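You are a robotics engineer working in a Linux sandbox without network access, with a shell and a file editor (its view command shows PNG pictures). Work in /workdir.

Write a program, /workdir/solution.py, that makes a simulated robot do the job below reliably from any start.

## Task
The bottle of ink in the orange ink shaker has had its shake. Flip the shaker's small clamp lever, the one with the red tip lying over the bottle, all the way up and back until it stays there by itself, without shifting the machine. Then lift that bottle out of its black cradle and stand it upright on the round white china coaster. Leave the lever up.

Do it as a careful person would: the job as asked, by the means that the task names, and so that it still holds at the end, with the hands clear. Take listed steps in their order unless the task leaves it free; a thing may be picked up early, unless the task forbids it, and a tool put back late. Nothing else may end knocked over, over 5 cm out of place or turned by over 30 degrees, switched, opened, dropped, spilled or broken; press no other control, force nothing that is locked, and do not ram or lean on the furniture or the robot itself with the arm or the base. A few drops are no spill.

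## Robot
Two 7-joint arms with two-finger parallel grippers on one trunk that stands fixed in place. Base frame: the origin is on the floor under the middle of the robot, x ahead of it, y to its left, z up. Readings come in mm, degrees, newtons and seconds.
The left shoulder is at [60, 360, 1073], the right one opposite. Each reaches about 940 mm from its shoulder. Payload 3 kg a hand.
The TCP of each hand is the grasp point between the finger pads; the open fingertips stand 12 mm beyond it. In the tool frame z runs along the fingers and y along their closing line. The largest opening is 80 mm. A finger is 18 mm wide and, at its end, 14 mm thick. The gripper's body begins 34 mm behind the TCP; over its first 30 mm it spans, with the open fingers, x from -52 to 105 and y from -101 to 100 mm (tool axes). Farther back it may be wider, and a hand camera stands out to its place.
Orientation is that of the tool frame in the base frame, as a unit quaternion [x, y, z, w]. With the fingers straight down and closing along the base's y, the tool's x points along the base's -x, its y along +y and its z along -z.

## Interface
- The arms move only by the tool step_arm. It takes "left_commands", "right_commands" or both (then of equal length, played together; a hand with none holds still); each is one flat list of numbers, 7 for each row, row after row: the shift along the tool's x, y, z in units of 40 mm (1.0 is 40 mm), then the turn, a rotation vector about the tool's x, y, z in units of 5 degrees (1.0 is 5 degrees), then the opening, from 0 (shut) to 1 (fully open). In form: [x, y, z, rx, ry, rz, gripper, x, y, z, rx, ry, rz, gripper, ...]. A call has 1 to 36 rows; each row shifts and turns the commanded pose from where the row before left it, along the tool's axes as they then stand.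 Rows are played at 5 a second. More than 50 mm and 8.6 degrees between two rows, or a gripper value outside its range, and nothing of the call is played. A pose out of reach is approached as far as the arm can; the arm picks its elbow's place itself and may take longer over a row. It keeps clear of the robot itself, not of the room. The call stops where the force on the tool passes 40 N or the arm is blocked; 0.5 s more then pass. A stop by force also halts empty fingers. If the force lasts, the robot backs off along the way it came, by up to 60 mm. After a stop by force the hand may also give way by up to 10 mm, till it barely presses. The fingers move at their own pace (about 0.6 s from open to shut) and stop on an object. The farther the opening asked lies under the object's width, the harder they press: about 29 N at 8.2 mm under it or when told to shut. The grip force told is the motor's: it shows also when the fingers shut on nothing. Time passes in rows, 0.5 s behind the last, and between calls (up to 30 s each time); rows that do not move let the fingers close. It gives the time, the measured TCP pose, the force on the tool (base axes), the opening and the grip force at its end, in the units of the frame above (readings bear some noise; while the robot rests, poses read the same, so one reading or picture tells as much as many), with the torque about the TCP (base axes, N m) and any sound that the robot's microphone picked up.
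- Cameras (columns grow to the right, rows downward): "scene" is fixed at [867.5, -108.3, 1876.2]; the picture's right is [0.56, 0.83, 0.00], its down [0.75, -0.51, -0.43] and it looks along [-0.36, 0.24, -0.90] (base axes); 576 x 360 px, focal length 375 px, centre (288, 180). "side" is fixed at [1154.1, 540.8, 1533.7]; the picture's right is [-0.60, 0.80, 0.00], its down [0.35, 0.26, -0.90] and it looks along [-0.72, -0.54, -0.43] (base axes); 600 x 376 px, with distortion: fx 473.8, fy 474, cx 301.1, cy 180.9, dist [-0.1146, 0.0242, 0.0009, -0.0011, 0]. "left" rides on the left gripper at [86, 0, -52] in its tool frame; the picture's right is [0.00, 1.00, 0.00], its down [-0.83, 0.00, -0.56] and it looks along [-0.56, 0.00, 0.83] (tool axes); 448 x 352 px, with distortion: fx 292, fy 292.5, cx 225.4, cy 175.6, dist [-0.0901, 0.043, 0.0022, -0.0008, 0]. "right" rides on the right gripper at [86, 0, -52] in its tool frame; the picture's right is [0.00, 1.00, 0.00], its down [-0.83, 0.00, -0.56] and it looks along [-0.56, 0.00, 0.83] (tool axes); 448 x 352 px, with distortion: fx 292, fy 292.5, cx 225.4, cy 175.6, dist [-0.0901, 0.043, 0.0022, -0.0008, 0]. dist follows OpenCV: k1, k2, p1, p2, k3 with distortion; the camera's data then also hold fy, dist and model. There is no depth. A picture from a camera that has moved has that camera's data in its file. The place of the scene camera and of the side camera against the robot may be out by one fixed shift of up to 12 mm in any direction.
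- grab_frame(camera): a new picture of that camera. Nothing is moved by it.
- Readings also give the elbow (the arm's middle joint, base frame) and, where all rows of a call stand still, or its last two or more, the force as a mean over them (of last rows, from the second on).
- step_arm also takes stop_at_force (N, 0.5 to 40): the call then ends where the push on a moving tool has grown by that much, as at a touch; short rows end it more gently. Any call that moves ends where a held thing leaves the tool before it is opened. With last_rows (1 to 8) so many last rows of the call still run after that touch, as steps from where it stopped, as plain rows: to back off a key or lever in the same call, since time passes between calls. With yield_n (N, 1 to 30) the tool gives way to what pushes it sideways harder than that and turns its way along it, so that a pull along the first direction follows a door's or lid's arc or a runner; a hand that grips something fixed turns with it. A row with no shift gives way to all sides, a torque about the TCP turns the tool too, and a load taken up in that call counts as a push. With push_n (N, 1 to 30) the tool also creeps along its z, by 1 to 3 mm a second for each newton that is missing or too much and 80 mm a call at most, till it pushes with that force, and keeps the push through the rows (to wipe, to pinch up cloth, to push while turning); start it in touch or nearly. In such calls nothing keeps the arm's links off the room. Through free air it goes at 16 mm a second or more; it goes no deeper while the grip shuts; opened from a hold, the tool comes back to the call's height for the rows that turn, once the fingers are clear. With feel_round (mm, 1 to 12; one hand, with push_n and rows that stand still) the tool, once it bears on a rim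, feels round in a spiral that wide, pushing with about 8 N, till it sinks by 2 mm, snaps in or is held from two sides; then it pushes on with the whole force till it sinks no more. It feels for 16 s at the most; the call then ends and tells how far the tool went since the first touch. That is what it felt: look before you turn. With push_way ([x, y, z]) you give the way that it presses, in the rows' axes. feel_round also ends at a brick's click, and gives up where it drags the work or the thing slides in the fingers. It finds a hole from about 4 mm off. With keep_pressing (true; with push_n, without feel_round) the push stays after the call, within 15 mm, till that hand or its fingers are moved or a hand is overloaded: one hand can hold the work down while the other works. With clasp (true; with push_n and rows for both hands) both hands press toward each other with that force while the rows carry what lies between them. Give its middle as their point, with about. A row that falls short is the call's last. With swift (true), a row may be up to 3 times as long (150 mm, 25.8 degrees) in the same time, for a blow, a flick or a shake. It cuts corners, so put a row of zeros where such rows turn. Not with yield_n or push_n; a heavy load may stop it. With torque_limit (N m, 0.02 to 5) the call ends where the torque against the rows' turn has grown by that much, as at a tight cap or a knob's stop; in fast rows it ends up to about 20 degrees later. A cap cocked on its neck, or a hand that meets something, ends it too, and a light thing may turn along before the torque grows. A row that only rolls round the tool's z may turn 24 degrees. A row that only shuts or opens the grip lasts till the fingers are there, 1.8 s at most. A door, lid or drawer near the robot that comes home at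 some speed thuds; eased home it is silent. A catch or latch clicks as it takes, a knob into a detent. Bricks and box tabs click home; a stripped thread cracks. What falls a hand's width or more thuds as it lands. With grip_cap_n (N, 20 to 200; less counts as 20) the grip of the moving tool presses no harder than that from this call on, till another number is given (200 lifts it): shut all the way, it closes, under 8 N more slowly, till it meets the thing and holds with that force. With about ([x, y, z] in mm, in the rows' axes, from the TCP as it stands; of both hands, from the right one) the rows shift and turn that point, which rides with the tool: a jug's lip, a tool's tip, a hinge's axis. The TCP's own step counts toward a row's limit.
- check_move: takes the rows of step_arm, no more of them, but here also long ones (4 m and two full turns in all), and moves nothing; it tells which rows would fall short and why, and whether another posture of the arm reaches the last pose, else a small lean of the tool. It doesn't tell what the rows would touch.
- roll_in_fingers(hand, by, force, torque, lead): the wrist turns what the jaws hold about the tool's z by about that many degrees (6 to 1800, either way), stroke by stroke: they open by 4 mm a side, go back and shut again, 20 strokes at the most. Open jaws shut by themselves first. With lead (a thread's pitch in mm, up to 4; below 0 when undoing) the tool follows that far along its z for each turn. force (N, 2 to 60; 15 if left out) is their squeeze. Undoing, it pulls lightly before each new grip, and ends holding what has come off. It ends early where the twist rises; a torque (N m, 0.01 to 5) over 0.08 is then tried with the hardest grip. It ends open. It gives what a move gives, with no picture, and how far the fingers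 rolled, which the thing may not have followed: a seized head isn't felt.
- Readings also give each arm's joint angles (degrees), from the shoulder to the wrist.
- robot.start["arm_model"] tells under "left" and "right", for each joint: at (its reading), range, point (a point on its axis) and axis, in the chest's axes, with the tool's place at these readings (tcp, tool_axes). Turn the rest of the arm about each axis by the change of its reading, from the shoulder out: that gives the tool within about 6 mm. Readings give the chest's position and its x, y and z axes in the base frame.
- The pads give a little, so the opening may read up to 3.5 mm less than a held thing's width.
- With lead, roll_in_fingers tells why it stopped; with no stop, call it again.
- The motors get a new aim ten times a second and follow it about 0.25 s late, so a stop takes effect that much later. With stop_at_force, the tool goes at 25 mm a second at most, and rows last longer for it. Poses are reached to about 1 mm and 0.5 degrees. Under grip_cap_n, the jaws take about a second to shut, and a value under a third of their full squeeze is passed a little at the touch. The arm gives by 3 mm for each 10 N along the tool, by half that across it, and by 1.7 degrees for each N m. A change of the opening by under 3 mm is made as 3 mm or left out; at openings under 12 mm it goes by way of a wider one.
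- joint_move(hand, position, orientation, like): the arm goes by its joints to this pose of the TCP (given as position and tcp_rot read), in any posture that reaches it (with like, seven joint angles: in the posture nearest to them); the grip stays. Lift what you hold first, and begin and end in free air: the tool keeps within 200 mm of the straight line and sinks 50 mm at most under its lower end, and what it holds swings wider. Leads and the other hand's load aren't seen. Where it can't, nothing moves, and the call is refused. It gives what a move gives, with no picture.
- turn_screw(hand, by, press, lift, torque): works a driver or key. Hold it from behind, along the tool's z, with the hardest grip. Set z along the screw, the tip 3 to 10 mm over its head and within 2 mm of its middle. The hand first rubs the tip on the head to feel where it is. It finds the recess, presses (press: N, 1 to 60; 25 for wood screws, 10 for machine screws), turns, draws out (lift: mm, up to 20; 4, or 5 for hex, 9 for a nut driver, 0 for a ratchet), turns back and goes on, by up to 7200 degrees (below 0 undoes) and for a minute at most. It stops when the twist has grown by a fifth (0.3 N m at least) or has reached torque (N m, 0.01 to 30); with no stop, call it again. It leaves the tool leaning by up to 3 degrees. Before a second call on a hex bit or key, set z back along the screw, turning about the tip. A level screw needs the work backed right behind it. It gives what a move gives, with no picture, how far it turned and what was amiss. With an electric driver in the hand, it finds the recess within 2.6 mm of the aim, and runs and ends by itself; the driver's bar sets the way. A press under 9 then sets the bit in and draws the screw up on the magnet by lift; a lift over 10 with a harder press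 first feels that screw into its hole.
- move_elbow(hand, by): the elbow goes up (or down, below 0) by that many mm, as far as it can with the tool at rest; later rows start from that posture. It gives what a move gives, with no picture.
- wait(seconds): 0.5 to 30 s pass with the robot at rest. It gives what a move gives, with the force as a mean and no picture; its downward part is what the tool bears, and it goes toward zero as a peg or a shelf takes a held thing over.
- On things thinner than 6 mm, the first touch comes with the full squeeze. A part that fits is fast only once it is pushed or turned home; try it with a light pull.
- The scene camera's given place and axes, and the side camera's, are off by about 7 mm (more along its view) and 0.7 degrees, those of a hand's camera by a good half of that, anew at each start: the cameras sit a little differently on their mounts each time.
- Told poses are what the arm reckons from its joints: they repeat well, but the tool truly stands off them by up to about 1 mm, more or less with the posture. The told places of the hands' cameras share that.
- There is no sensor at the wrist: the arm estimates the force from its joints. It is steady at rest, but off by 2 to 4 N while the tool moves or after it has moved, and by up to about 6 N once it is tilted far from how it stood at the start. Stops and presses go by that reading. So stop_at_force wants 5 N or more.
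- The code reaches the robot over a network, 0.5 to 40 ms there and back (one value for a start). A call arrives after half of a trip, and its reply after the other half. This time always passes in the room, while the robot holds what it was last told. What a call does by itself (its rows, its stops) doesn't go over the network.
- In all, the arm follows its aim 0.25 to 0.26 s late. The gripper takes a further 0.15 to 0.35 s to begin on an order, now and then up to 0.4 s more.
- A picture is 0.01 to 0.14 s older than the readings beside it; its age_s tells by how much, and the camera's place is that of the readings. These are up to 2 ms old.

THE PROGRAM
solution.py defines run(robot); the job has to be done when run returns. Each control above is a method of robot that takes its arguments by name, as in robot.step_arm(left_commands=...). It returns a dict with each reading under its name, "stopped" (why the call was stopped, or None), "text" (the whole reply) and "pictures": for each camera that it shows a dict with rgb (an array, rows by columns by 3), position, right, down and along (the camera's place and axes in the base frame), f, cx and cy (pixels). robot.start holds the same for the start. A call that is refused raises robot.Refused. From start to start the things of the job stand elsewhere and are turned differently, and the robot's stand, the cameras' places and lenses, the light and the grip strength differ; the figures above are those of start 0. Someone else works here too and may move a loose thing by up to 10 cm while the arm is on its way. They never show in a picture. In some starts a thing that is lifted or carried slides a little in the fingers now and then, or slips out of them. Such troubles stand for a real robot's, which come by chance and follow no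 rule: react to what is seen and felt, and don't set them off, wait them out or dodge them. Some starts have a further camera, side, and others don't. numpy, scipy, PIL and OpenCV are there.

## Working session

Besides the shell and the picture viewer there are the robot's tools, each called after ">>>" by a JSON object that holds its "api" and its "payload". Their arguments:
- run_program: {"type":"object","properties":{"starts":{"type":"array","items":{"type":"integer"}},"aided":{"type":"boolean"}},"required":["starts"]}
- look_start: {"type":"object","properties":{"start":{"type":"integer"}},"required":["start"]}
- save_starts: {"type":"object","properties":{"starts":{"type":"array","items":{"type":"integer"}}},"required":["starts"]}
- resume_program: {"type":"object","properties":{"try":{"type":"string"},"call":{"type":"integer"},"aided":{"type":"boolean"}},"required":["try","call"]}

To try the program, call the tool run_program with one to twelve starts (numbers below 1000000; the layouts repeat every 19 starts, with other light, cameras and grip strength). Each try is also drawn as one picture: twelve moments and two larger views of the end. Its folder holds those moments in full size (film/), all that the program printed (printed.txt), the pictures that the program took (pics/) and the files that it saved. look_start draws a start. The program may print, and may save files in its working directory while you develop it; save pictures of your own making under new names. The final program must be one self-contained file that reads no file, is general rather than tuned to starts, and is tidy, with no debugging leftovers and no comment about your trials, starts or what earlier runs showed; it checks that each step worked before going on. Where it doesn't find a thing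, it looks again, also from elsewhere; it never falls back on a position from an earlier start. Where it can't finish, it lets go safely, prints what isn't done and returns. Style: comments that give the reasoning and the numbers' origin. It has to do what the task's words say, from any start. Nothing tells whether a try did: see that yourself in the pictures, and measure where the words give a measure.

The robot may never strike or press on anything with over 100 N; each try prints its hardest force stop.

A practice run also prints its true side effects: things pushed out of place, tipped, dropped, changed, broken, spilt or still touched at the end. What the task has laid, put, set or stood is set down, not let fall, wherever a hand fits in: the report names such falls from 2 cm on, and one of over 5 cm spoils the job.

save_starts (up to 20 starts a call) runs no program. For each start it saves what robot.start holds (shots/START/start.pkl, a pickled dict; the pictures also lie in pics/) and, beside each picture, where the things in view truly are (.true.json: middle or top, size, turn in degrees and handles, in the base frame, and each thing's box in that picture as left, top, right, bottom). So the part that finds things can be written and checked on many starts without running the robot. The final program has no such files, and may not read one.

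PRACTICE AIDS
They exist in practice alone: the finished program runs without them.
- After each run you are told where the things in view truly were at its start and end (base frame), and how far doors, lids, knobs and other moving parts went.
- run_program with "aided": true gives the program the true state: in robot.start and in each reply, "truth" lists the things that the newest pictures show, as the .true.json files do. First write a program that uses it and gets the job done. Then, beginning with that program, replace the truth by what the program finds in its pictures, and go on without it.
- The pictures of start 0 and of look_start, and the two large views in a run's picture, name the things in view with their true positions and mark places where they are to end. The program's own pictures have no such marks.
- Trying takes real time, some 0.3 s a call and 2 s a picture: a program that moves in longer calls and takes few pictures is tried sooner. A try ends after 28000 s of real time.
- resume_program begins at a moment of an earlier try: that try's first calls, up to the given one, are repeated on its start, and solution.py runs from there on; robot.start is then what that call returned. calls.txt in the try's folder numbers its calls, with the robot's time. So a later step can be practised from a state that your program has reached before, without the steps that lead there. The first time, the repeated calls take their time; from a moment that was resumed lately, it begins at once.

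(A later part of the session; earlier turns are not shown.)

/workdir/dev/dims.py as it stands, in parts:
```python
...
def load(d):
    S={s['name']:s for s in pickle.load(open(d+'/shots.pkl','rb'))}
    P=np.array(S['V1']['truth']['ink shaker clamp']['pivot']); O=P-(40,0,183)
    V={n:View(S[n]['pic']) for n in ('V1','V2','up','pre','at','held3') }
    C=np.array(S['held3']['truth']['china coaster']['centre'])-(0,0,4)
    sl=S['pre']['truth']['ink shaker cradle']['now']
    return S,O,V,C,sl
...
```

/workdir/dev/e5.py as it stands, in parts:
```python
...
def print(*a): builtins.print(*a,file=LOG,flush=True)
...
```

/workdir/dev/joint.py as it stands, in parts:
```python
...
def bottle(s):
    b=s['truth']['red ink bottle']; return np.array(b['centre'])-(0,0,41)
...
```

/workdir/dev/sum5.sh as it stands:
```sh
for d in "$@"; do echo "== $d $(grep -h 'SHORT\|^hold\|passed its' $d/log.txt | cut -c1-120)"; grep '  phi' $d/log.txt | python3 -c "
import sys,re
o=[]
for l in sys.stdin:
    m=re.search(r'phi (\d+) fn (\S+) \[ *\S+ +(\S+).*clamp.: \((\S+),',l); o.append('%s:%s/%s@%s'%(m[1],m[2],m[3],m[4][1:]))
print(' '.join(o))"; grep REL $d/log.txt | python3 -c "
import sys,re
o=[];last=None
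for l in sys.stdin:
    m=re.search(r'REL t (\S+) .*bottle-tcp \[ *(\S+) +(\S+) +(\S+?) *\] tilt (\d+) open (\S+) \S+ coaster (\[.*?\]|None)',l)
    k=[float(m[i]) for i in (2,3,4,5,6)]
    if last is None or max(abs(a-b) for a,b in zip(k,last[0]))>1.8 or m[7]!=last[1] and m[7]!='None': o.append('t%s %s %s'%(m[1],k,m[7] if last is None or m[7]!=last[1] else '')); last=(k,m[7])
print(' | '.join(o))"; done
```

View /workdir/v/a.png

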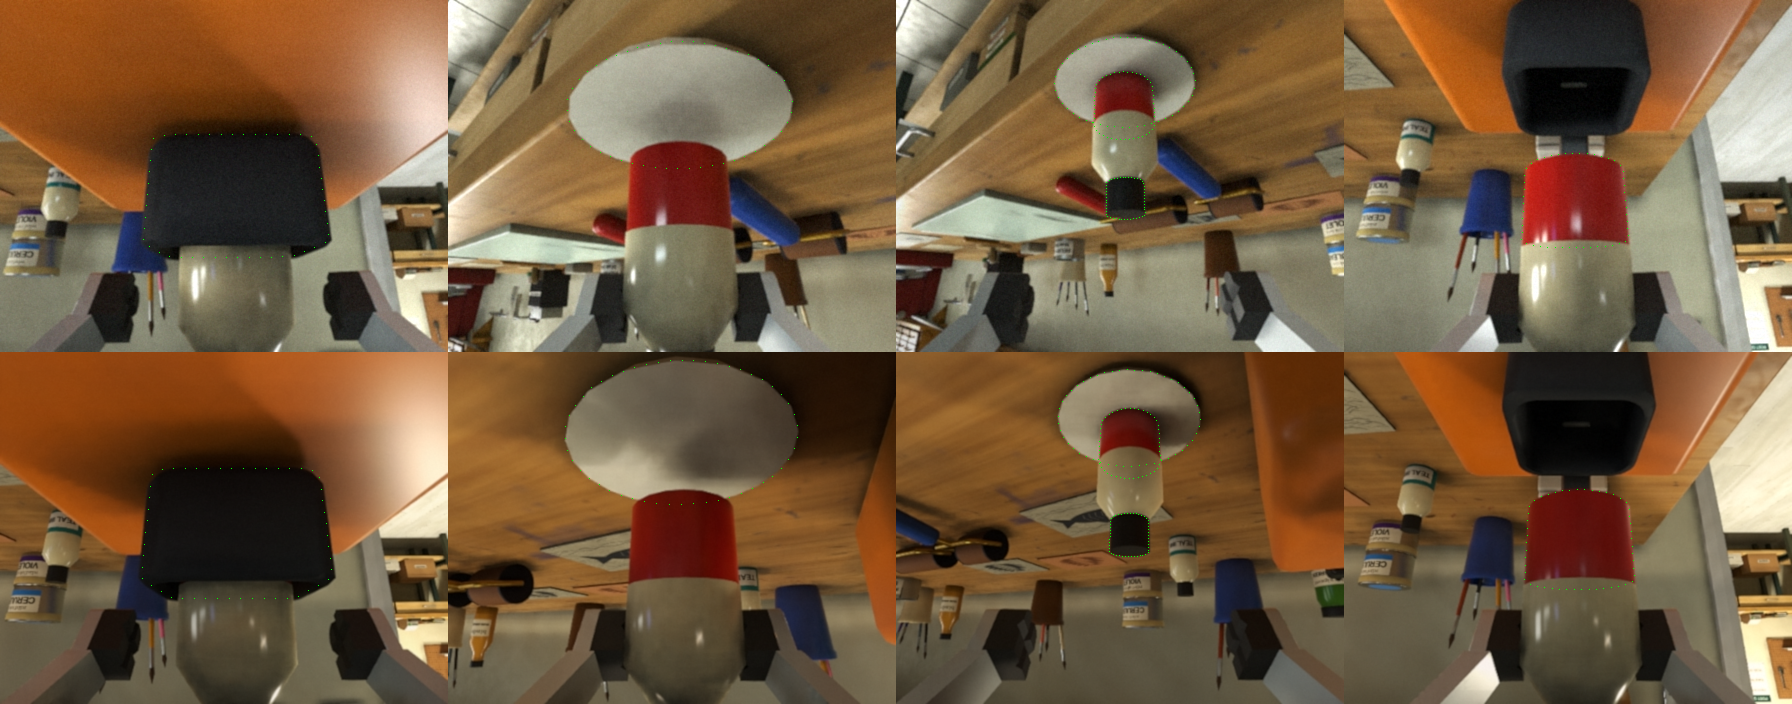

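```bash
cd /workdir; for s in 17 11 4; do echo == $s; tail -14 runs/009_start$s/log.txt | cut -c1-260; done; ls runs/009_start17 runs/009_start17/film; python3 -c "
import pickle
s=pickle.load(open('shots/0/start.pkl','rb')); print([k for k in s]); print(s['arm_model']['left'])"
```

```text
== 17
   REL t 63.7 tcp [7.6710e+02 6.0000e-01 1.0822e+03] bottle-tcp [ 0.9  0.4 -7.2] tilt 0 open 36.8 26.1 coaster [748.0, -78.0, 884.0] None []
   REL t 64.6 tcp [ 760.7  -25.9 1081.8] bottle-tcp [ 0.3 -0.1 -6.8] tilt 0 open 36.8 25.8 coaster [748.0, -78.0, 884.0] None []
   REL t 65.6 tcp [ 754.8  -51.1 1082.8] bottle-tcp [ 0.2  0.1 -6.8] tilt 0 open 36.8 26.4 coaster [748.0, -78.0, 884.0] None []
   REL t 66.5 tcp [ 748.5  -78.8 1081.9] bottle-tcp [ 0.5 -0.2 -6.9] tilt 0 open 36.8 26.3 coaster [748.0, -78.0, 884.0] None []
left t 68.6 aim [748. -78. 986.] at [748.8 -78.7 985.2] F [0.3 0.3 2.1] open 36.8 None [] [35. 40. -3. 85. -8. 20. 14.]
   REL t 68.6 tcp [748.8 -78.7 985.2] bottle-tcp [ 0.2 -0.3 -7.2] tilt 0 open 36.8 25.9 coaster [748.0, -78.0, 884.0] None []
left t 69.8 aim [748. -78. 961.] at [748.3 -78.3 960.5] F [ 0.8 -0.4  1.7] open 36.8 None [] [35. 42. -3. 86. -8. 18. 14.]
   REL t 69.8 tcp [748.3 -78.3 960.5] bottle-tcp [ 0.7  0.3 -6.5] tilt 0 open 36.8 26.1 coaster [748.0, -78.0, 884.0] None []
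left t 72.8 aim [748. -78. 932.] at [748.9 -78.  943.7] F [ 0.  -1.   2.3] open 36.8 stopped in row 12 (left hand): the force on the tool changed by as much as was asked; the commanded pose now lies on the row's line, as far along as the tool got ["stopped in 
   REL t 72.8 tcp [748.9 -78.  943.7] bottle-tcp [ 0.1  0.  -6.7] tilt 1 open 36.8 25.9 coaster [748.0, -78.0, 884.0] stopped in row 12 (left hand): the force on the tool changed by as much as was asked; the commanded pose now lies on the row's line, as far al
left grip 70 open 69.7 0.1 F [-0.3  -0.79  2.83] [748.8 -78.1 944.1] []
   REL t 74.4 tcp [748.8 -78.1 944.1] bottle-tcp [  0.2   0.1 -15.1] tilt 0 open 69.7 0.1 coaster [748.0, -78.0, 884.0] None []
left t 76.5 aim [ 702.4  -55.5 1017.8] at [ 702.2  -54.7 1017.4] F [ 0.7 -1.3  2.5] open 69.7 None [] [ 34.  28.  -2. 100.  -8.  17.  14.]
   REL t 76.5 tcp [ 702.2  -54.7 1017.4] bottle-tcp [ 46.8 -23.3 -88.4] tilt 0 open 69.7 0.1 coaster [748.0, -78.0, 884.0] None []
== 11
   REL t 67.9 tcp [ 723.7   35.7 1081.7] bottle-tcp [ 0.3 -0.7 -7.7] tilt 0 open 36.5 26.3 coaster [712.0, -58.0, 884.0] None []
   REL t 69.0 tcp [ 719.7    4.6 1081.7] bottle-tcp [ 0.3 -0.6 -7.7] tilt 0 open 36.5 25.8 coaster [712.0, -58.0, 884.0] None []
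   REL t 70.2 tcp [ 715.7  -27.1 1081.5] bottle-tcp [ 0.3  0.1 -7.5] tilt 0 open 36.5 26.4 coaster [712.0, -58.0, 884.0] None []
   REL t 71.3 tcp [ 711.2  -58.5 1081.4] bottle-tcp [ 0.8 -0.5 -7.4] tilt 0 open 36.5 26.0 coaster [712.0, -58.0, 884.0] None []
left t 73.4 aim [712. -58. 986.] at [712.2 -58.1 984.4] F [ 1.7 -0.3 -2.2] open 36.5 None [] [ 30.  33.   2.  98. -18.  15.  21.]
   REL t 73.4 tcp [712.2 -58.1 984.4] bottle-tcp [ 0.8 -0.9 -7.4] tilt 0 open 36.5 25.8 coaster [712.0, -58.0, 884.0] None []
left t 74.6 aim [712. -58. 961.] at [711.8 -57.8 959.5] F [1.9 1.4 0.9] open 36.5 None [] [ 30.  35.   2.  98. -18.  13.  22.]
   REL t 74.6 tcp [711.8 -57.8 959.5] bottle-tcp [ 0.2 -0.2 -7.5] tilt 0 open 36.5 26.2 coaster [712.0, -58.0, 884.0] None []
left t 78.3 aim [712. -58. 932.] at [712.  -58.4 936.6] F [ 2.3  0.3 -0.4] open 36.5 stopped in row 15 (left hand): the force on the tool changed by as much as was asked; the commanded pose now lies on the row's line, as far along as the tool got ["stopped in 
   REL t 78.3 tcp [712.  -58.4 936.6] bottle-tcp [ 1.  -0.6 -7.6] tilt 1 open 36.5 26.1 coaster [712.0, -58.0, 884.0] stopped in row 15 (left hand): the force on the tool changed by as much as was asked; the commanded pose now lies on the row's line, as far al
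left grip 70 open 70.5 0.0 F [ 1.86 -1.54  1.92] [712.3 -58.6 937.3] []
   REL t 79.5 tcp [712.3 -58.6 937.3] bottle-tcp [ 0.7  0.6 -8.3] tilt 0 open 70.5 0.0 coaster [712.0, -58.0, 884.0] None []
left t 81.6 aim [ 666.   -35.9 1011. ] at [ 666.1  -34.  1011. ] F [1.8 0.5 0.8] open 70.5 None [] [ 30.  22.   2. 111. -18.  12.  22.]
   REL t 81.6 tcp [ 666.1  -34.  1011. ] bottle-tcp [ 46.9 -24.  -82. ] tilt 0 open 70.5 0.0 coaster [712.0, -58.0, 884.0] None []
== 4
   REL t 67.5 tcp [ 667.7   42.6 1082.4] bottle-tcp [ 1.3 -0.6 -6.4] tilt 0 open 36.7 42.0 coaster [600.0, -46.0, 884.0] None []
   REL t 68.6 tcp [ 645.    12.8 1082.5] bottle-tcp [ 1.   0.2 -6.5] tilt 0 open 36.7 42.0 coaster [600.0, -46.0, 884.0] None []
   REL t 69.8 tcp [ 622.8  -16.8 1082.4] bottle-tcp [ 0.2 -0.2 -6.4] tilt 0 open 36.7 42.5 coaster [600.0, -46.0, 884.0] None []
   REL t 70.9 tcp [ 600.1  -45.6 1082.3] bottle-tcp [ 0.9 -0.4 -6.3] tilt 0 open 36.7 41.8 coaster [600.0, -46.0, 884.0] None []
left t 73.0 aim [600. -46. 986.] at [600.4 -46.1 985. ] F [-1.5  1.   1.2] open 36.7 None [] [ 34.  18.   1. 121. -26.   7.  30.]
   REL t 73.0 tcp [600.4 -46.1 985. ] bottle-tcp [ 0.6 -0.9 -6. ] tilt 0 open 36.7 42.4 coaster [600.0, -46.0, 884.0] None []
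left t 74.2 aim [600. -46. 961.] at [600.  -46.2 960.6] F [-0.7  0.4  0.5] open 36.7 None [] [ 36.  21.  -2. 121. -29.   4.  33.]
   REL t 74.2 tcp [600.  -46.2 960.6] bottle-tcp [ 1.  -0.8 -6.6] tilt 0 open 36.7 42.3 coaster [600.0, -46.0, 884.0] None []
left t 77.9 aim [600. -46. 932.] at [600.2 -46.5 935.6] F [-1.7  2.1  2.4] open 36.7 stopped in row 15 (left hand): the force on the tool changed by as much as was asked; the commanded pose now lies on the row's line, as far along as the tool got ["stopped in 
   REL t 77.9 tcp [600.2 -46.5 935.6] bottle-tcp [ 0.8 -0.5 -6.6] tilt 0 open 36.7 42.1 coaster [600.0, -46.0, 884.0] stopped in row 15 (left hand): the force on the tool changed by as much as was asked; the commanded pose now lies on the row's line, as far al
left grip 70 open 69.8 0.1 F [-1.43  1.99  2.47] [600.1 -46.5 935.5] []
   REL t 79.1 tcp [600.1 -46.5 935.5] bottle-tcp [ 0.9 -0.5 -6.5] tilt 0 open 69.8 0.1 coaster [600.0, -46.0, 884.0] None []
left t 81.0 aim [ 555.2  -21.  1009.2] at [ 555.1  -20.8 1008.9] F [-1.2  1.   1.9] open 69.8 None [] [ 36.   8.  -1. 131. -27.   6.  31.]
   REL t 81.0 tcp [ 555.1  -20.8 1008.9] bottle-tcp [ 45.9 -26.2 -79.9] tilt 0 open 69.8 0.1 coaster [600.0, -46.0, 884.0] None []
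runs/009_start17:
calls.txt
film
film.png
log.txt
pics
printed.txt
shots.pkl
solution.py

runs/009_start17/film:
00_0s.png
01_7s.png
02_20s.png
03_26s.png
04_39s.png
05_44s.png
06_56s.png
07_61s.png
08_66s.png
09_69s.png
10_77s.png
11_77s.png
['stopped', 'text', 't', 'left_position', 'left_tcp_rot', 'left_force', 'left_moment', 'left_opening', 'left_gripper_force', 'left_joint angles', 'left_elbow', 'right_position', 'right_tcp_rot', 'right_force', 'right_moment', 'right_opening', 'right_gripper_force', 'right_joint angles', 'right_elbow', 'chest position', 'chest axes', 'pictures', 'arm_model']
{'at': [-0.17, -19.08, 3.51, 97.38, 1.13, 101.74, 3.34], 'range': [[-164.0, 164.0], [-99.0, 99.0], [-164.0, 164.0], [6.0, 174.0], [-164.0, 164.0], [-33.0, 179.0], [-209.0, 119.0]], 'point': [[60.0, 360.0, 0.0], [60.0, 360.0, 0.0], [-43.3, 359.7, 298.6], [34.6, 354.9, 325.6], [393.2, 332.0, 484.0], [393.2, 332.0, 484.0], [480.9, 326.9, 376.8]], 'axis': [[0.0, 0.0, -1.0], [-0.003, 1.0, 0.0], [0.3268, 0.001, -0.9451], [0.0548, 0.9983, 0.02], [-0.9777, 0.0577, -0.2021], [0.0588, 0.9983, 0.0007], [0.0014, -0.0008, 1.0]], 'slides': [False, False, False, False, False, False, False], 'tcp': [480.8, 327.0, 276.8], 'tool_axes': [[-1.0, 0.0006, 0.0014], [0.0006, 1.0, 0.0008], [-0.0014, 0.0008, -1.0]]}
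```

```bash
cd /workdir; cat dev/e6.py | head -40; grep -rh "fall short\|reach" runs/007_start3/printed.txt | cut -c1-400 | head -8; cat runs/009_start6/log.txt | grep -i "stopped\|left the\|REL" | cut -c1-330 | head -8; head -c 900 runs/009_start6/calls.txt; ls runs/009_start6/pics | head; cat runs/009_start6/pics/$(ls runs/009_start6/pics | grep left.json | sed -n 2p)
```

```text
import builtins
LOG=open('log.txt','w')
def print(*a): builtins.print(*a,file=LOG,flush=True)
def run(robot):
    L, R = Arm(robot,'left'), Arm(robot,'right')
    T = truth(robot.start); P = np.array(T['ink shaker clamp']['pivot'])
    B = np.array([P[0]-40, P[1], 965.]); O=B-(0,0,85)
    def tcp(phi, Q, r=88):
        a = np.radians(phi)
        C = P + r*np.array([-np.cos(a),0,np.sin(a)]) - 6*np.array([np.sin(a),0,np.cos(a)])
        return C - Q.apply([-9,0,12])
    L.grip=R.grip=0
    L.go([(O+(-130,0,330),tool_rot(0))],still=1)
    L.go([(O+(-120,30,260),tool_rot(30,-20))],still=1)
    first=True
    for (rt,ry,hx,hy) in ((54,85,-62,-55),(54,70,-62,-55),(54,100,-62,-55),(60,90,-62,-55),(54,85,-62,-35)):
        QR = tool_rot(rt,ry)
        hold = B+(hx,hy,3) - QR.apply([9,0,12])
        R.go(([(hold+(-30,-160,200), tool_rot(30,55))] if first else [])+[(hold+(0,-60,50), QR),(hold,QR)])
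        for tilt,beta in ((48,0),(48,-12),(48,-25),(48,-35),(42,-25)):
            Q = tool_rot(tilt)*Rot.from_euler('x',-beta,degrees=True)
            res=[]
            for dy in (0,15,30,45,60,80):
                poses=[(tcp(-10,Q)+(-35,-dy,0),Q)]+[(tcp(a,Q)-(0,dy,0),Q) for a in range(-10,107,8)]
                rows=L.rows(poses,40,8)
                r=robot.check_move(left_commands=[float(x) for row in rows for x in row])
                if first: print(r, Q.apply([0,0,1])); first=False
                t=r['text']
                if 'short' in t and 'no row' not in t.lower() or dy==80: res.append((dy,len(rows)-16,t[:130])); break
            print('R',rt,ry,hx,hy,'L',tilt,beta,res)
right t 17.7 aim [674.   76.8 967.1] at [675.   77.1 979.5] F [1.1 2.3 1.3] open 0.0 stopped in row 10 (right hand): the force on the tool changed by as much as was asked; the commanded pose now lies on the row's line, as far along as the tool got ["stopped in row 10 (right hand): the force on the tool changed by as much as was 
   REL t 61.3 tcp [ 736.1  130.7 1021.9] bottle-tcp [-0.1 -0.7 -7.9] tilt 0 open 36.8 23.1 coaster [591.0, -107.0, 884.0] None []
   REL t 62.9 tcp [ 736.   131.  1056.4] bottle-tcp [ -2.    0.  -42.4] tilt 1 open 21.2 22.9 coaster [591.0, -107.0, 884.0] stopped in row 6 (left hand): the held thing left the tool; the commanded pose is now the measured one ['stopped in row 6 (left hand): the held thing left the tool; the commanded pose is now the measured o
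   REL t 64.4 tcp [ 736.   130.6 1083.8] bottle-tcp [ -2.    0.4 -41.8] tilt 1 open 21.2 22.5 coaster [591.0, -107.0, 884.0] None []
   REL t 65.7 tcp [ 712.7   93.1 1084.1] bottle-tcp [  7.3  14.9 -43.1] tilt 31 open 24.2 23.1 coaster [591.0, -107.0, 884.0] None []
   REL t 66.8 tcp [ 697.    65.4 1083.6] bottle-tcp [ 17.   34.6 -62.6] tilt 90 open 0.0 16.8 coaster [591.0, -107.0, 884.0] stopped in row 3 (left hand): the held thing left the tool; the commanded pose is now the measured one ['stopped in row 3 (left hand): the held thing left the tool; the commanded pose is now the measured o
   REL t 68.3 tcp [ 663.5   11.7 1083.4] bottle-tcp [ 50.5  88.3 -62.4] tilt 90 open 0.0 17.3 coaster [591.0, -107.0, 884.0] None []
   REL t 69.6 tcp [ 639.4  -28.1 1082.2] bottle-tcp [ 74.6 128.1 -61.2] tilt 90 open 0.0 18.0 coaster [591.0, -107.0, 884.0] None []
1 2.7 s step_arm
2 2.7 s grab_frame
3 4.2 s step_arm
4 4.2 s grab_frame
5 7.0 s step_arm
6 7.0 s grab_frame
7 8.3 s step_arm
8 8.3 s grab_frame
9 11.2 s step_arm
10 11.2 s grab_frame
11 13.7 s step_arm
12 13.8 s grab_frame
13 15.3 s step_arm
14 17.7 s step_arm
15 19.4 s step_arm
16 19.4 s grab_frame
17 22.2 s step_arm
18 24.1 s step_arm
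19 26.0 s step_arm
20 28.7 s step_arm
21 31.6 s step_arm
22 33.7 s step_arm
23 35.0 s step_arm
24 36.1 s step_arm
25 37.2 s step_arm
26 38.3 s step_arm
27 39.4 s step_arm
28 40.5 s step_arm
29 41.6 s step_arm
30 42.7 s step_arm
31 43.8 s step_arm
32 44.9 s step_arm
33 48.0 s step_arm
34 48.0 s grab_frame
35 48.9 s step_arm
36 53.9 s step_arm
37 53.9 s grab_frame
38 56.6 s step_arm
39 56.6 s grab_frame
40 59.5 s step_arm
41 59.5 s grab_frame
42 61.3 s step_arm
43 61.3 s grab_frame
44 62.9 s step_arm
45 64.4 s step_arm
46 64.4 s grab_frame
47 64.4 s grab_fr000_left.json
000_left.png
000_right.json
000_right.png
000_scene.json
000_scene.png
000_side.json
000_side.png
002_left.json
002_left.png
{"position": [519.3, 130.1, 1263.3], "right": [0.0002, 1.0, 0.0004], "down": [0.8272, -0.0004, 0.562], "along": [0.562, 0.0003, -0.8272], "f": 292.0, "cx": 225.4, "cy": 175.6, "fy": 292.5, "dist": [-0.0901, 0.043, 0.0022, -0.0008, 0], "model": "radial", "age_s": 0.029}
```

```bash
cd /workdir; grep -h "{" runs/007_start3/log.txt | head -2 | cut -c1-700; grep -h "^R " runs/007_start3/log.txt | head -3 | cut -c1-300; grep -rh "^hold" runs/009_start4/log.txt | cut -c1-400; grep -rh "out of reach" runs/006_start1/printed.txt runs/006_start1/log.txt 2>/dev/null| head -1 | cut -c1-600; sh dev/sum5.sh runs/009_start4 runs/009_start6 runs/009_start16 | cut -c1-420
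```

```text
{'stopped': None, 'text': 'left hand would fall short: row 11, 12, 13, 14, 15, 16, 17, 18, 19 (row 11: the arm would meet the other arm; short by 9.0 mm and 0.0 degrees; another posture of the arm reaches the last pose)', 'left hand would fall short': 'row 11, 12, 13, 14, 15, 16, 17, 18, 19 (row 11: the arm would meet the other arm; short by 9.0 mm and 0.0 degrees; another posture of the arm reaches the last pose)', 'truth': [{'name': 'ink shaker clamp', 'centre': [718.0, 80.0, 1065.0], 'handles': [[691.0, 80.0, 1067.0]], 'moves': 'turns', 'axis': [0.0, -1.0, 0.0], 'pivot': [776.0, 80.0, 1063.0], 'now': -2.5, 'shut_open': [-100.0, 0.0]}, {'name': 'red ink bottle', 'centre': [736.0, 80.0, 101
R 54 85 -62 -55 L 48 0 [(0, 3, 'left hand would fall short: row 11, 12, 13, 14, 15, 16, 17, 18, 19 (row 11: the arm would meet the other arm; short by 9.0 mm and ')]
R 54 85 -62 -55 L 48 -12 [(30, 2, 'left hand would fall short: row 9, 10, 11, 12, 13, 14, 15, 16, 17, 18 (row 9: the arm would meet the other arm; short by 8.0 mm an')]
R 54 85 -62 -55 L 48 -25 [(45, 3, 'left hand would fall short: row 10, 11, 12, 13, 14, 15, 16, 17 (row 10: the arm would meet the other arm; short by 5.0 mm and 0.0 ')]
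hold [676.   76.7 979.9] [-0.7, 0.5, 27.4] []
left t 22.8 aim [ 765.8  130.  1152.4] at [ 674.4  130.1 1079. ] F [ -3.5  -2.  -16.3] open 0.0 None ['left hand out of reach, approached as far as the arm can: row 11 (row 11: the arm would meet the other arm; short by 5.0 mm and 0.0 degrees)'] [  7.   7.  11. 121. -68.  15.  79.]
== runs/009_start4 hold [676.   76.7 979.9] [-0.7, 0.5, 27.4] []
5:20.2/1.@4.7 20:18.0/0.3@19.1 45:16.4/1.9@41.2 75:18.6/-0.3@70.0 92:19.7/0.1@87.3 96:18.6/-0.2@91.4 98:18.4/-0.1@93.3 100:17.1/-0.8@95.2 101:17.5/-0.6@95.8 102:17.7/-0.6@97.2 103:18.0/-0.3@97.8 104:18.0/-0.5@98.9 105:17.7/0.4@99.7 106:21.8/0.@100.0 107:23.7/0.1@100.0
t60.9 [0.5, -0.2, -6.3, 0.0, 36.7] [600.0, -46.0, 884.0] | t79.1 [0.9, -0.5, -6.5, 0.0, 69.8]  | t81.0 [45.9, -26.2, -79.9, 0.0, 69.8] 
== runs/009_start6 hold [675.7  75.9 979.2] [0.7, 1.4, 27.8] []
5:19.2/0.7@6.1 20:15.5/0.3@20.3 45:14.2/0.4@42.3 75:16.2/-0.5@71.5 92:15.1/-0.2@88.0 96:15.3/-0.7@92.2 98:15.6/-0.4@93.5 100:14.5/-0.1@95.6 101:14.9/0.@96.8 102:14.8/0.1@97.6 103:14.4/0.5@98.8 104:15.2/0.4@99.4 105:15.9/0.7@100.0 106:19.3/0.6@100.0 107:23.8/0.2@100.0
t61.3 [-0.1, -0.7, -7.9, 0.0, 36.8] [591.0, -107.0, 884.0] | t62.9 [-2.0, 0.0, -42.4, 1.0, 21.2]  | t65.7 [7.3, 14.9, -43.1, 31.0, 24.2]  | t66.8 [17.0, 34.6, -62.6, 90.0, 0.0]  | t68.3 [50.5, 88.3, -62.4, 90.0, 0.0]  | t69.6 [74.6, 128.1, -61.2, 90.0, 0.0]  | t70.9 [99.1, 167.7, -62.4, 90.0, 0.0]  | t72.2 [123.0, 206.9, -61.2, 90.0, 0.0]  | t74.3 [123.3, 207.7, 35.1, 90.0, 0.0]  | t75.4 [122.9, 207.3, 60.7, 90.0, 0.
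== runs/009_start16 hold [676.1 127.2 978.9] [0.3, 2.2, 27.0] []
5:11.1/2.5@8.4 20:9.8/1.@22.6 45:8.6/0.4@44.3 75:8.2/0.4@73.8 92:7.3/-0.2@91.0 96:8.2/0.2@95.0 98:7.3/-0.2@97.4 100:6.9/-0.8@99.4 101:7.5/-1.3@100.0 102:10.9/-1.8@100.0 103:13.7/-1.2@100.0
t56.9 [0.3, -0.6, -7.5, 0.0, 36.7] [654.0, -37.0, 884.0] | t74.7 [0.2, -0.9, -7.4, 0.0, 69.7]  | t76.7 [47.0, -24.9, -80.6, 0.0, 69.7] 
```

```bash
cd /workdir; cat > dev/main.py <<'E'
"""Flip the ink shaker's clamp lever up, then stand its bottle on the coaster.

One hand holds the machine down while the other pushes the lever along its arc.
Whichever hand has the room and the reach then carries the bottle. Things are
located by fitting the outlines of simple solids to colour edges in the pictures.

Lengths are in mm, angles in degrees. A hand's pose is (x, y, z, tilt, yaw, roll):
fingers down, swung forward by tilt, turned about the vertical by yaw, and rolled
about the tool's x. A bottle's pose is the pair (middle of its foot, axis).
"""
import copy
import itertools

import cv2
import numpy as np
from scipy.spatial.transform import Rotation

UP = np.array([0.0, 0.0, 1.0])


class Trouble(Exception):
    """A step that could not be done."""


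# ---------------------------------------------------------------- geometry

def turn(axis, degrees):
    return Rotation.from_euler(axis, degrees, degrees=True)


def unit(vector):
    return vector / (np.linalg.norm(vector, axis=-1, keepdims=True) + 1e-9)


def attitude(pose):
    """The tool frame of a pose (or of each of many) as a rotation."""
    tilt, yaw, roll = np.asarray(pose, float)[..., 3:].T
    return turn('ZYX', np.stack([yaw, 180 - tilt, roll], axis=-1))


def pose_with(tool_point, place, tilt, yaw, roll=0.0):
    """The pose that brings a point of the tool frame to a place."""
    pose = np.r_[place, tilt, yaw, roll].astype(float)
    pose[:3] -= attitude(pose).apply(tool_point)
    return pose


def shifted(pose, shift):
    return pose + np.r_[shift, 0, 0, 0]


def backed(pose, distance):
    """The pose drawn back along its fingers."""
    return shifted(pose, attitude(pose).apply([0, 0, -distance]))


def at_height(pose, z):
    return shifted(pose, (0, 0, z - pose[2]))


def steps(path, mm, degrees):
    """Poses along a path, its first included, no farther apart than given."""
    poses = [path[0]]
    for a, b in zip(path, path[1:]):
        n = max(np.linalg.norm((b - a)[:3]) / mm, np.abs(b - a)[3:].sum() / degrees, 1)
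        poses.extend(np.linspace(a, b, int(np.ceil(n)) + 1)[1:])
    return np.array(poses)


def drum(radius, heights):
    """Corner points of an upright cylinder."""
    a = np.linspace(0, 2 * np.pi, 32, endpoint=False)
    return np.vstack([np.c_[radius * np.cos(a), radius * np.sin(a), np.full(32, z)] for z in heights])


def block(xs, ys, zs, rounding):
    """Corner points of a box whose upright edges are rounded."""
    ring = drum(rounding, [0])[1::2, :2]
    ring += np.sign(ring) * (np.array([np.ptp(xs), np.ptp(ys)]) / 2 - rounding) + (np.mean(xs), np.mean(ys))
    return np.vstack([np.c_[ring, np.full(len(ring), z)] for z in zs])


def lattice(*spans):
    """Points that fill a box, at most 15 mm apart."""
    return np.array(list(itertools.product(*(np.linspace(a, b, int((b - a) / 15) + 2) for a, b in spans))))


# The things' shapes, measured in calibrated pictures. The machine's frame has its
# origin on the bench under the bottle, and x toward the lever's hinge.
CASE_TOP, SEAT, RIM, COASTER_TOP = 85, 93, 122, 8
CASE = np.vstack([block((-99, 99), (-84, 84), (8, 80), 8), block((-94, 94), (-79, 79), (3, 84), 4)])
CRADLE = block((-26.7, 26.7), (-27, 27), (90, RIM), 7.5)
HINGE = np.array([40.0, 0.0, 183.0])
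TIP = block((-100, -71), (-13.8, 13.8), (-5.3, 5.7), 1.5)  # from the hinge, lever level
LEVER_DOWN, LEVER_UP = 2.5, 100  # on the cap, and at its back stop
COASTER = np.vstack([drum(38.5, [0]), drum(45.3, [COASTER_TOP])])
BOTTLE_RADIUS, BAND_TOP = 18.7, 26
BAND = drum(BOTTLE_RADIUS, (0, BAND_TOP))  # the red lower part of the bottle
CAP = drum(10.7, (64, 82))

# What a hand has to stay out of, as (lowest corner, highest corner) in the machine's frame.
OBSTACLES = np.array([
    [(-2000, -2000, -500), (2000, 2000, 0)],  # bench
    [(-100, -85, 0), (100, 85, CASE_TOP)],  # case
    [(-122, 15, 15), (-100, 65, 70)],  # power switch
    [(-28, -28, CASE_TOP), (28, 28, RIM)],  # cradle
    [(33, -15, CASE_TOP), (65, 15, 285)],  # post and raised lever
])
# The gripper's body in the tool frame: a wide flat bar, the camera and plug at its middle, the wrist.
HAND = np.vstack([lattice((-32, 32), (-101, 101), (-110, -34)), lattice((-52, 105), (-30, 30), (-75, -34)),
                  drum(55, range(-260, -100, 30))])
OPEN = 70  # leaves 16 mm on each side of the bottle
FINGERS = np.vstack([lattice((-9, 9), span, (-34, 12)) for span in ((-50, -18), (18, 50))])


# ---------------------------------------------------------------- vision

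MOUNT_SPREAD = np.array([3.5, 3.5, 5, 0.3, 0.3, 0.3])  # how far a hand camera sits off its told place


class View:
    """A picture, its camera, and a score image for each colour that is looked for."""

    def __init__(self, picture):
        self.place = np.array(picture['position'], float)
        self.axes = np.array([picture['right'], picture['down'], picture['along']], float)
        self.focal = np.array([picture['f'], picture.get('fy', picture['f'])], float)
        self.centre = np.array([picture['cx'], picture['cy']], float)
        self.dist = np.array(picture.get('dist', np.zeros(5)), float)
        self.size = np.array(picture['rgb'].shape[1::-1])
        r, g, b = cv2.split(cv2.GaussianBlur(picture['rgb'].astype(np.float32), (0, 0), 0.7))
        # Ratios and logarithms make an edge's step the same in dim and in bright light.
        level = np.maximum(r, b) + 15
        self.score = {
            'red': np.minimum(r - 2 * g + b, 1.3 * (r - g)) / level,  # red 0.75, case and wood under 0.3
            'orange': 2 * np.minimum(r - g, 2.5 * (g - b)) / level,  # case 1.0, wood 0.7
            'grey': (b - r) / level,  # the black cradle 0, the case around it -0.8
            'white': 0.7 * np.log(b + 10),  # china stands 0.8 over wood
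            'dark': -0.5 * np.log(level),
        }

    def remounted(self, mount):
        """The view with its camera shifted and turned in its own axes."""
        view = copy.copy(self)
        view.place = self.place + mount[:3] @ self.axes
        view.axes = Rotation.from_rotvec(mount[3:], degrees=True).as_matrix() @ self.axes
        return view

    def flatten(self, points):
        """Undistorted picture coordinates of points, and their depths."""
        local = (points - self.place) @ self.axes.T
        depth = np.maximum(local[..., 2:], 1.0)
        return local[..., :2] / depth, depth[..., 0]

    def project(self, points):
        flat, _ = self.flatten(points)
        x, y = flat[..., 0], flat[..., 1]
        k1, k2, p1, p2, k3 = self.dist
        rr = np.minimum(x * x + y * y, 2.0)  # the lens model holds no farther out
        gain = 1 + rr * (k1 + rr * (k2 + rr * k3))
        return np.stack([x * gain + 2 * p1 * x * y + p2 * (rr + 2 * x * x),
                         y * gain + 2 * p2 * x * y + p1 * (rr + 2 * y * y)], axis=-1) * self.focal + self.centre

    def ray(self, pixel):
        flat = cv2.undistortPoints(((pixel - self.centre) / self.focal).reshape(1, 1, 2), np.eye(3), self.dist)
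        return unit(np.r_[flat.ravel(), 1] @ self.axes)

    def shows(self, pixels):
        return np.all((pixels > 3) & (pixels < self.size - 4), axis=-1)

    def sample(self, colour, pixels):
        """The score at a two-dimensional array of pixels."""
        pixels = pixels.astype(np.float32)
        return cv2.remap(self.score[colour], pixels[..., 0], pixels[..., 1], cv2.INTER_LINEAR,
                         borderMode=cv2.BORDER_REPLICATE)

    def red_rays(self):
        """Rays through the middles of the red patches."""
        _, _, stats, middles = cv2.connectedComponentsWithStats((self.score['red'] > 0.5).astype(np.uint8))
        return [self.ray(middle) for middle, area in zip(middles[1:], stats[1:, 4]) if area >= 15]

    def outline(self, solid, count=80):
        """Samples of a convex solid's outline: mixes of its corners, pixels and outward normals."""
        flat, depth = self.flatten(solid)
        i = cv2.convexHull(flat.astype(np.float32), returnPoints=False).ravel()
        j = np.roll(i, -1)
        lengths = np.linalg.norm(flat[j] - flat[i], axis=1) + 1e-9
        ends = np.cumsum(lengths)
        along = (np.arange(count) + 0.5) / count * ends[-1]
        side = np.searchsorted(ends, along)
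        i, j, share = i[side], j[side], (ends[side] - along) / lengths[side]
        mix = np.zeros((count, len(solid)))
        mix[np.arange(count), i] += share / depth[i]
        mix[np.arange(count), j] += (1 - share) / depth[j]
        mix /= mix.sum(axis=1, keepdims=True)
        pixels = self.project(mix @ solid)
        normals = unit(flat[j] - flat[i])[:, ::-1] * (1, -1)
        seen = self.shows(pixels) & (mix @ depth > 20)
        return mix[seen], pixels[seen], normals[seen]

    def profiles(self, colour, pixels, normals, offsets):
        """The score across an outline, from inside to outside."""
        if not len(pixels):
            return np.zeros((0, len(offsets)))
        return self.sample(colour, pixels[:, None] + np.array(offsets)[:, None] * normals[:, None])

    def edges(self, colour, solid, reach):
        """Where, within reach pixels of a solid's outline, its colour falls off most steeply."""
        mix, pixels, normals = self.outline(solid)
        offsets = np.arange(-reach - 2, reach + 2.1, 0.5)
        lines = self.profiles(colour, pixels, normals, offsets)
        fall = lines[:, :-6] - lines[:, 6:]  # over three pixels, as some cameras are soft
        k = np.argmax(fall[:, 1:-1], axis=1) + 1
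        before, peak, after = (fall[np.arange(len(k)), k + d] for d in (-1, 0, 1))
        good = (peak > 0.12) & (peak >= before) & (peak >= after)  # grain stays under 0.1
        offset = offsets[k + 3] + 0.25 * (after - before) / np.maximum(2 * peak - before - after, 1e-6)
        return mix[good], (pixels + offset[:, None] * normals)[good], normals[good], len(pixels)


def fit(parts, guess, spread, reach=12, start=None):
    """Adjust parameters till the solids' outlines lie on the pictures' edges.

    parts(parameters) lists (view, colour, solid); guess and spread say what is known
    beforehand. Gives the parameters and, for each part, the share of its outline that is
    confirmed. Hidden stretches find no edge, or stray ones, which the weights ignore.
    """
    spread = np.array(spread, float)
    now = np.array(guess if start is None else start, float)

    def misses(parameters):
        return [np.sum((view.project(mix @ solid) - pixels) * normals, axis=1)
                for (view, _, solid), (mix, pixels, normals, _) in zip(parts(parameters), found)]

    for radius in np.geomspace(reach, 2, 7).round():
        found = [view.edges(colour, solid, radius) for view, colour, solid in parts(now)]
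        for _ in range(2):
            miss = np.concatenate(misses(now))
            slope = np.array([np.concatenate(misses(now + d)) - miss for d in np.diag(spread / 100)]).T * 100
            # Neighbouring samples share their errors, so each counts as if 3 pixels uncertain.
            weight = 1 / 9 / (1 + (2.5 * miss / radius) ** 2)
            now = now - spread * np.linalg.solve(slope.T @ (weight[:, None] * slope) + np.eye(len(now)),
                                                 slope.T @ (weight * miss) + (now - guess) / spread)
    return now, np.array([np.sum(np.abs(miss) < 1.5) / max(edges[3], 40) for miss, edges in zip(misses(now), found)])


def machine_parts(views, state):
    """Case, cradle and lever tip for a state (x, y, z, yaw, cradle's slide, lever's angle)."""
    slide = np.array([0, state[4], 0])
    solids = [('orange', CASE), ('grey', CRADLE + slide), ('red', turn('y', state[5]).apply(TIP) + HINGE + slide)]
    frame = turn('z', state[3]).as_matrix()
    return [(view, colour, solid @ frame.T + state[:3]) for view in views for colour, solid in solids]


def crossings(views):
    """Places where two cameras agree on something red."""
    places = []
    for (a, rays_a), (b, rays_b) in itertools.combinations([(view, view.red_rays()) for view in views], 2):
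        for u, v in itertools.product(rays_a, rays_b):
            s, t = np.linalg.lstsq(np.c_[u, -v], b.place - a.place, rcond=None)[0]
            p, q = a.place + s * u, b.place + t * v
            # Two cameras that are off by 7 mm and 0.7 degrees each may miss by 35 mm.
            if u @ v < 0.99 and 100 < min(s, t) and max(s, t) < 2000 and np.linalg.norm(p - q) < 35:
                places.append((p + q) / 2)
    return places


def spot_machine(views):
    """The machine's rough state: a red tip with the orange case rightly under it. None if unseen."""
    def contrast(state):
        total = 0
        for view, colour, solid in machine_parts(views, state)[::3]:
            margin = 12 * view.focal[0] / np.linalg.norm(state[:3] - view.place)
            lines = view.profiles(colour, *view.outline(solid)[1:], (-margin, margin))
            total += np.sum((lines[:, 0] > 0.6) * np.clip(lines[:, 0] - lines[:, 1], -0.3, 0.3))
        return total

    tip = HINGE + turn('y', LEVER_DOWN).apply(TIP.mean(axis=0))
    states = [np.r_[place - turn('z', yaw).apply(tip), yaw, 0, LEVER_DOWN]
              for place in crossings(views) for yaw in range(-180, 180, 10)]
    if not states:
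        return None

    def parts(p):
        return machine_parts([view.remounted(mount) for view, mount in zip(views, p[6:].reshape(-1, 6))], p[:6])

    spread = np.r_[20, 20, 20, 10, 1, 1, np.tile(1.5 * MOUNT_SPREAD, len(views))]
    found, shares = fit(parts, np.r_[max(states, key=contrast), np.zeros(6 * len(views))], spread)
    case, _, tip = shares.reshape(-1, 3).T
    return found[:6] if np.sum((case > 0.35) & (tip > 0.35)) >= 2 else None


def fit_coaster(view, place):
    """The coaster near a place on the bench, and the share of its rim that the view confirms."""
    reach = np.clip(15 * view.focal[0] / np.linalg.norm(place - view.place), 4, 30)
    found, shares = fit(lambda p: [(view, 'white', COASTER + p)], place, (15, 15, 0.5), reach)
    return found, shares[0]


def spot_coaster(view, bench):
    """The place on the bench that looks most like a white disc of the coaster's size."""
    grid = np.stack(np.meshgrid(np.arange(200, 1200, 4.0), np.arange(-900, 900, 4.0), bench + COASTER_TOP), -1)[:, :, 0]
    pixels = view.project(grid)
    plan = np.where(view.shows(pixels), view.sample('white', pixels), np.nan)
    votes = np.zeros(plan.shape)
    for way in drum(1, [0])[:, 1::-1]:
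        middle, inside, outside = (np.roll(plan, np.round(-way * r / 4).astype(int), (0, 1)) for r in (12, 37, 53))
        votes += np.nan_to_num(np.clip(np.minimum(middle, inside) - outside, 0, 0.6))
    return grid.reshape(-1, 3)[np.argmax(cv2.GaussianBlur(votes, (0, 0), 1))] - COASTER_TOP * UP


def bottle_likeness(view, feet, axes):
    """How well bottles at these poses would explain a view's colours, from 0 to 1."""
    side = unit(np.cross(axes, feet - view.place))
    front = np.cross(axes, side)

    def look(colour, heights, ring):
        pixels = view.project(np.stack([feet + h * axes + s * side + f * front for h in heights for s, f in ring], 1))
        return np.where(view.shows(pixels), view.sample(colour, pixels), np.nan)

    def share(hits, values):
        return (hits.sum(axis=1) + 0.5) / (np.isfinite(values).sum(axis=1) + 1)

    skin = BOTTLE_RADIUS * np.array([(-0.75, 0.66), (0, 1), (0.75, 0.66)])
    band, body = look('red', (4, 13, 22), skin), look('red', (31, 45), skin)
    beside = np.c_[look('red', (6, 20), [(-24, 0), (24, 0)]), look('red', [-5], skin)]
    cap = look('dark', (70, 78), 0.5 * skin) - look('dark', (35, 45), skin)
    return (share(band > 0.45, band) * share(body < 0.45, body) * share(beside < 0.45, beside)
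            * share(cap > 0.3, cap) * np.isfinite(band).mean(axis=1))


def fit_bottle(views, bottle, shift, tilt, parts=(('red', BAND), ('dark', CAP))):
    """The bottle near a pose that may be off by shift (mm) and tilt; and its parts' confirmed shares."""
    foot, axis = bottle

    def posed(p):
        new = Rotation.from_rotvec(p[3:], degrees=True).apply(axis)
        return foot + p[:3] + 30 * (axis - new), new

    def solids(p):
        place, new = posed(p)
        side = unit(np.cross(new, np.eye(3)[np.argmin(np.abs(axis))]))
        frame = np.array([side, np.cross(new, side), new])
        return [(view, colour, solid @ frame + place) for view in views for colour, solid in parts]

    reach = np.clip(6 * views[-1].focal[0] / np.linalg.norm(foot - views[-1].place), 4, 16)
    found, shares = fit(solids, np.zeros(6), np.r_[shift, tilt], reach)
    return posed(found), shares.reshape(len(views), -1).mean(axis=0)


# ---------------------------------------------------------------- arms

class Arm:
    """One arm. The robot's rows build on the last commanded pose, which is kept here as aim."""

    def __init__(self, robot, name):
        self.robot, self.name = robot, name
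        self.side = 1 if name == 'left' else -1
        self.shoulder = np.array([60, 360 * self.side, 1073])
        self.mount = np.zeros(6)
        self.aim = np.zeros(6)
        self.read(robot.start)
        self.aim, self.gap = self.pose, self.opening
        self.pressing = False
        self.load = None  # a held bottle's pose in the tool frame

    def read(self, reply):
        yaw, pitch, roll = (Rotation.from_quat(reply[f'{self.name}_tcp_rot']) * turn('y', 180)).as_euler('ZYX', True)
        yaw = self.aim[4] + (yaw - self.aim[4] + 180) % 360 - 180
        self.pose = np.r_[reply[f'{self.name}_position'], -pitch, yaw, -roll]
        self.force = np.array(reply.get(f'{self.name}_mean force', reply[f'{self.name}_force']), float)
        self.opening = reply[f'{self.name}_opening']

    def rows(self, poses):
        frames = attitude(poses)
        shifts = frames[:-1].inv().apply(np.diff(poses[:, :3], axis=0)) / 40
        turns = (frames[:-1].inv() * frames[1:]).as_rotvec(degrees=True) / 5
        rows = np.c_[shifts, turns, np.full(len(shifts), np.clip(self.gap / 80, 0, 1))]
        return {f'{self.name}_commands': rows.ravel().tolist()}

    def reaches(self, path):
        reply = self.robot.check_move(**self.rows(steps([self.aim, *path], 400, 40)))
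        return f'{self.name} hand would fall short' not in reply

    def move(self, path, mm=25, still=1, **options):
        """Follow a path in rows of mm. Gives True if a touch that was asked for ended it."""
        poses = steps([self.aim, *path, *[path[-1]] * still], mm, 6)
        for first in range(0, len(poses) - 1, 36):
            part = poses[first:first + 37]
            reply = self.robot.step_arm(**self.rows(part), **options)
            self.aim = part[-1]
            self.read(reply)
            short = 'out of reach' in reply['text']
            if reply['stopped'] or short:
                self.aim = self.pose
                if short:
                    raise Trouble(f'the {self.name} hand cannot reach')
                if 'left the tool' in reply['stopped']:
                    return False
                if 'as was asked' in reply['stopped']:
                    return True
                raise Trouble(f'the {self.name} hand was {reply["stopped"]}')
        return False

    def grip(self, gap):
        self.gap = gap
        self.move([self.aim], still=0)

    def look(self):
        return View(self.robot.grab_frame(camera=self.name)['pictures'][self.name]).remounted(self.mount)

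    def bearing(self, place):
        x, y = (place - self.shoulder)[:2]
        return np.degrees(np.arctan2(y, x))

    def to_tool(self, bottle):
        frame = attitude(self.pose).inv()
        return frame.apply(bottle[0] - self.pose[:3]), frame.apply(bottle[1])

    def carried(self):
        frame = attitude(self.pose)
        return self.pose[:3] + frame.apply(self.load[0]), frame.apply(self.load[1])


def viewpoint(target, distance, tilt, yaw):
    """The pose whose camera sees a target at that distance, in the picture's part that is free of fingers."""
    return pose_with(np.array([86, 0, -52]) + distance * unit(np.array([-0.45, 0, 0.89])), target, tilt, yaw)
E
cat > dev/t_coarse.py <<'E'
import sys,pickle,json,glob,time; sys.path.insert(0,'dev')
from main import *
np.set_printoptions(precision=1,suppress=True,linewidth=200)
for s in range(19):
    st=pickle.load(open(f'shots/{s}/start.pkl','rb')); T={}
    for f in sorted(glob.glob(f'shots/{s}/pics/*.true.json')):
        for t in json.load(open(f))['things']: T[t['name']]=t
    O=np.array(T['red ink bottle']['centre'])-(0,0,134); C=np.array(T['china coaster']['centre'])-(0,0,4)
    V={k:View(p) for k,p in st['pictures'].items()}
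    t=time.time(); m=spot_machine(list(V.values())); t=time.time()-t
    m3=spot_machine([v for k,v in V.items() if k!='side'])
    o=''
    for k,v in V.items():
        c,q=fit_coaster(v,spot_coaster(v,880.)); o+=' %s %.0f/%.2f'%(k[:2],np.linalg.norm(c-C),q)
    print(s,len(crossings(list(V.values()))),'%.1fs'%t,None if m is None else m[:4]-np.r_[O,0],None if m3 is None else m3[:4]-np.r_[O,0],o)
E
python3 dev/t_coarse.py
```

```text
0 10 0.5s [-2.9  2.8  2.7  0.4] [-4.6  3.2  5.2  1. ]  sc 16/1.00 ri 9/1.00 le 11/1.00 si 6/1.00
1 10 0.5s [ 7.1 -2.3  0.9  0.5] [ 9.7 -0.4 -2.   0.4]  sc 9/1.00 ri 7/1.00 le 595/0.46 si 6/1.00
2 8 0.4s [2.9 3.3 1.1 0. ] [0.5 2.  3.9 0.3]  sc 10/1.00 ri 3/1.00 le 287/0.42 si 17/1.00
3 7 0.4s [ 3.3 -6.3  0.4  0.4] [ 4.  -5.4 -2.4  0.3]  sc 15/1.00 ri 8/1.00 le 8/1.00 si 5/1.00
4 10 0.5s [ 2.  -6.2  4.  -0.5] [ 1.2 -5.4  4.7 -0.4]  sc 20/1.00 ri 5/1.00 le 8/1.00 si 12/0.88
5 10 0.5s [ 0.5 -5.  -0.5  0.3] [-0.5 -3.3 -2.4  0.3]  sc 14/1.00 ri 1/1.00 le 8/1.00 si 22/1.00
6 7 0.4s [-1.1 -1.7  5.5  0.1] [-0.9 -3.2  2.7  0. ]  sc 7/1.00 ri 4/1.00 le 456/0.53 si 22/1.00
7 7 0.4s [-2.4 -3.3  1.9  0.2] [-2.4 -3.   2.1  0.3]  sc 18/1.00 ri 4/1.00 le 400/0.41 si 5/1.00
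8 12 0.5s [ 5.4 -2.6 -5.3  0.1] [  8.7  -2.6 -12.6   0.4]  sc 13/1.00 ri 6/1.00 le 442/0.51 si 5/1.00
9 11 0.5s [ 1.3 -5.1  1.1 -0.3] [ 4.5 -4.6  0.2 -0.4]  sc 13/1.00 ri 4/1.00 le 458/0.46 si 16/1.00
10 13 0.6s [-2.3  5.   5.9  0.4] [-0.8  4.1  1.6  0.3]  sc 22/1.00 ri 3/1.00 le 5/1.00 si 16/1.00
11 9 0.5s [ 0.3 -4.6  3.1 -0.3] [ 3.4 -3.6  0.6 -0.2]  sc 6/1.00 ri 4/1.00 le 7/1.00 si 11/1.00
12 10 0.5s [ 2.  -2.   3.8  0.4] [ 3.  -2.7  1.3  0.3]  sc 4/1.00 ri 3/1.00 le 8/1.00 si 15/1.00
13 11 0.5s [ 2.1 -4.1  3.7  0.8] [ 0.7 -4.6  5.3  0.4]  sc 8/1.00 ri 3/1.00 le 462/0.39 si 8/1.00
14 6 0.4s [-4.9 -1.3  7.8 -0. ] [-5.3 -1.7 10.2  0.3]  sc 6/0.94 ri 5/1.00 le 472/0.42 si 7/1.00
15 8 0.4s [ 2.9 -4.4  4.8  0.1] [ 2.9 -5.4  4.5  0.2]  sc 18/1.00 ri 6/1.00 le 14/1.00 si 6/1.00
16 10 0.5s [-2.   5.8 -0.1 -0.8] [ 2.3  6.6 -5.6 -0.9]  sc 16/1.00 ri 4/1.00 le 8/1.00 si 13/1.00
17 12 0.6s [-0.5  1.2 -3.3  0.5] [ 3.   2.1 -6.8  0.5]  sc 2/1.00 ri 6/1.00 le 9/0.89 si 15/1.00
18 7 0.4s [ 2.1 -0.2  3.4  0.1] [ 3.6 -0.7  0.9 -0.1]  sc 10/1.00 ri 5/1.00 le 7/1.00 si 13/1.00
```

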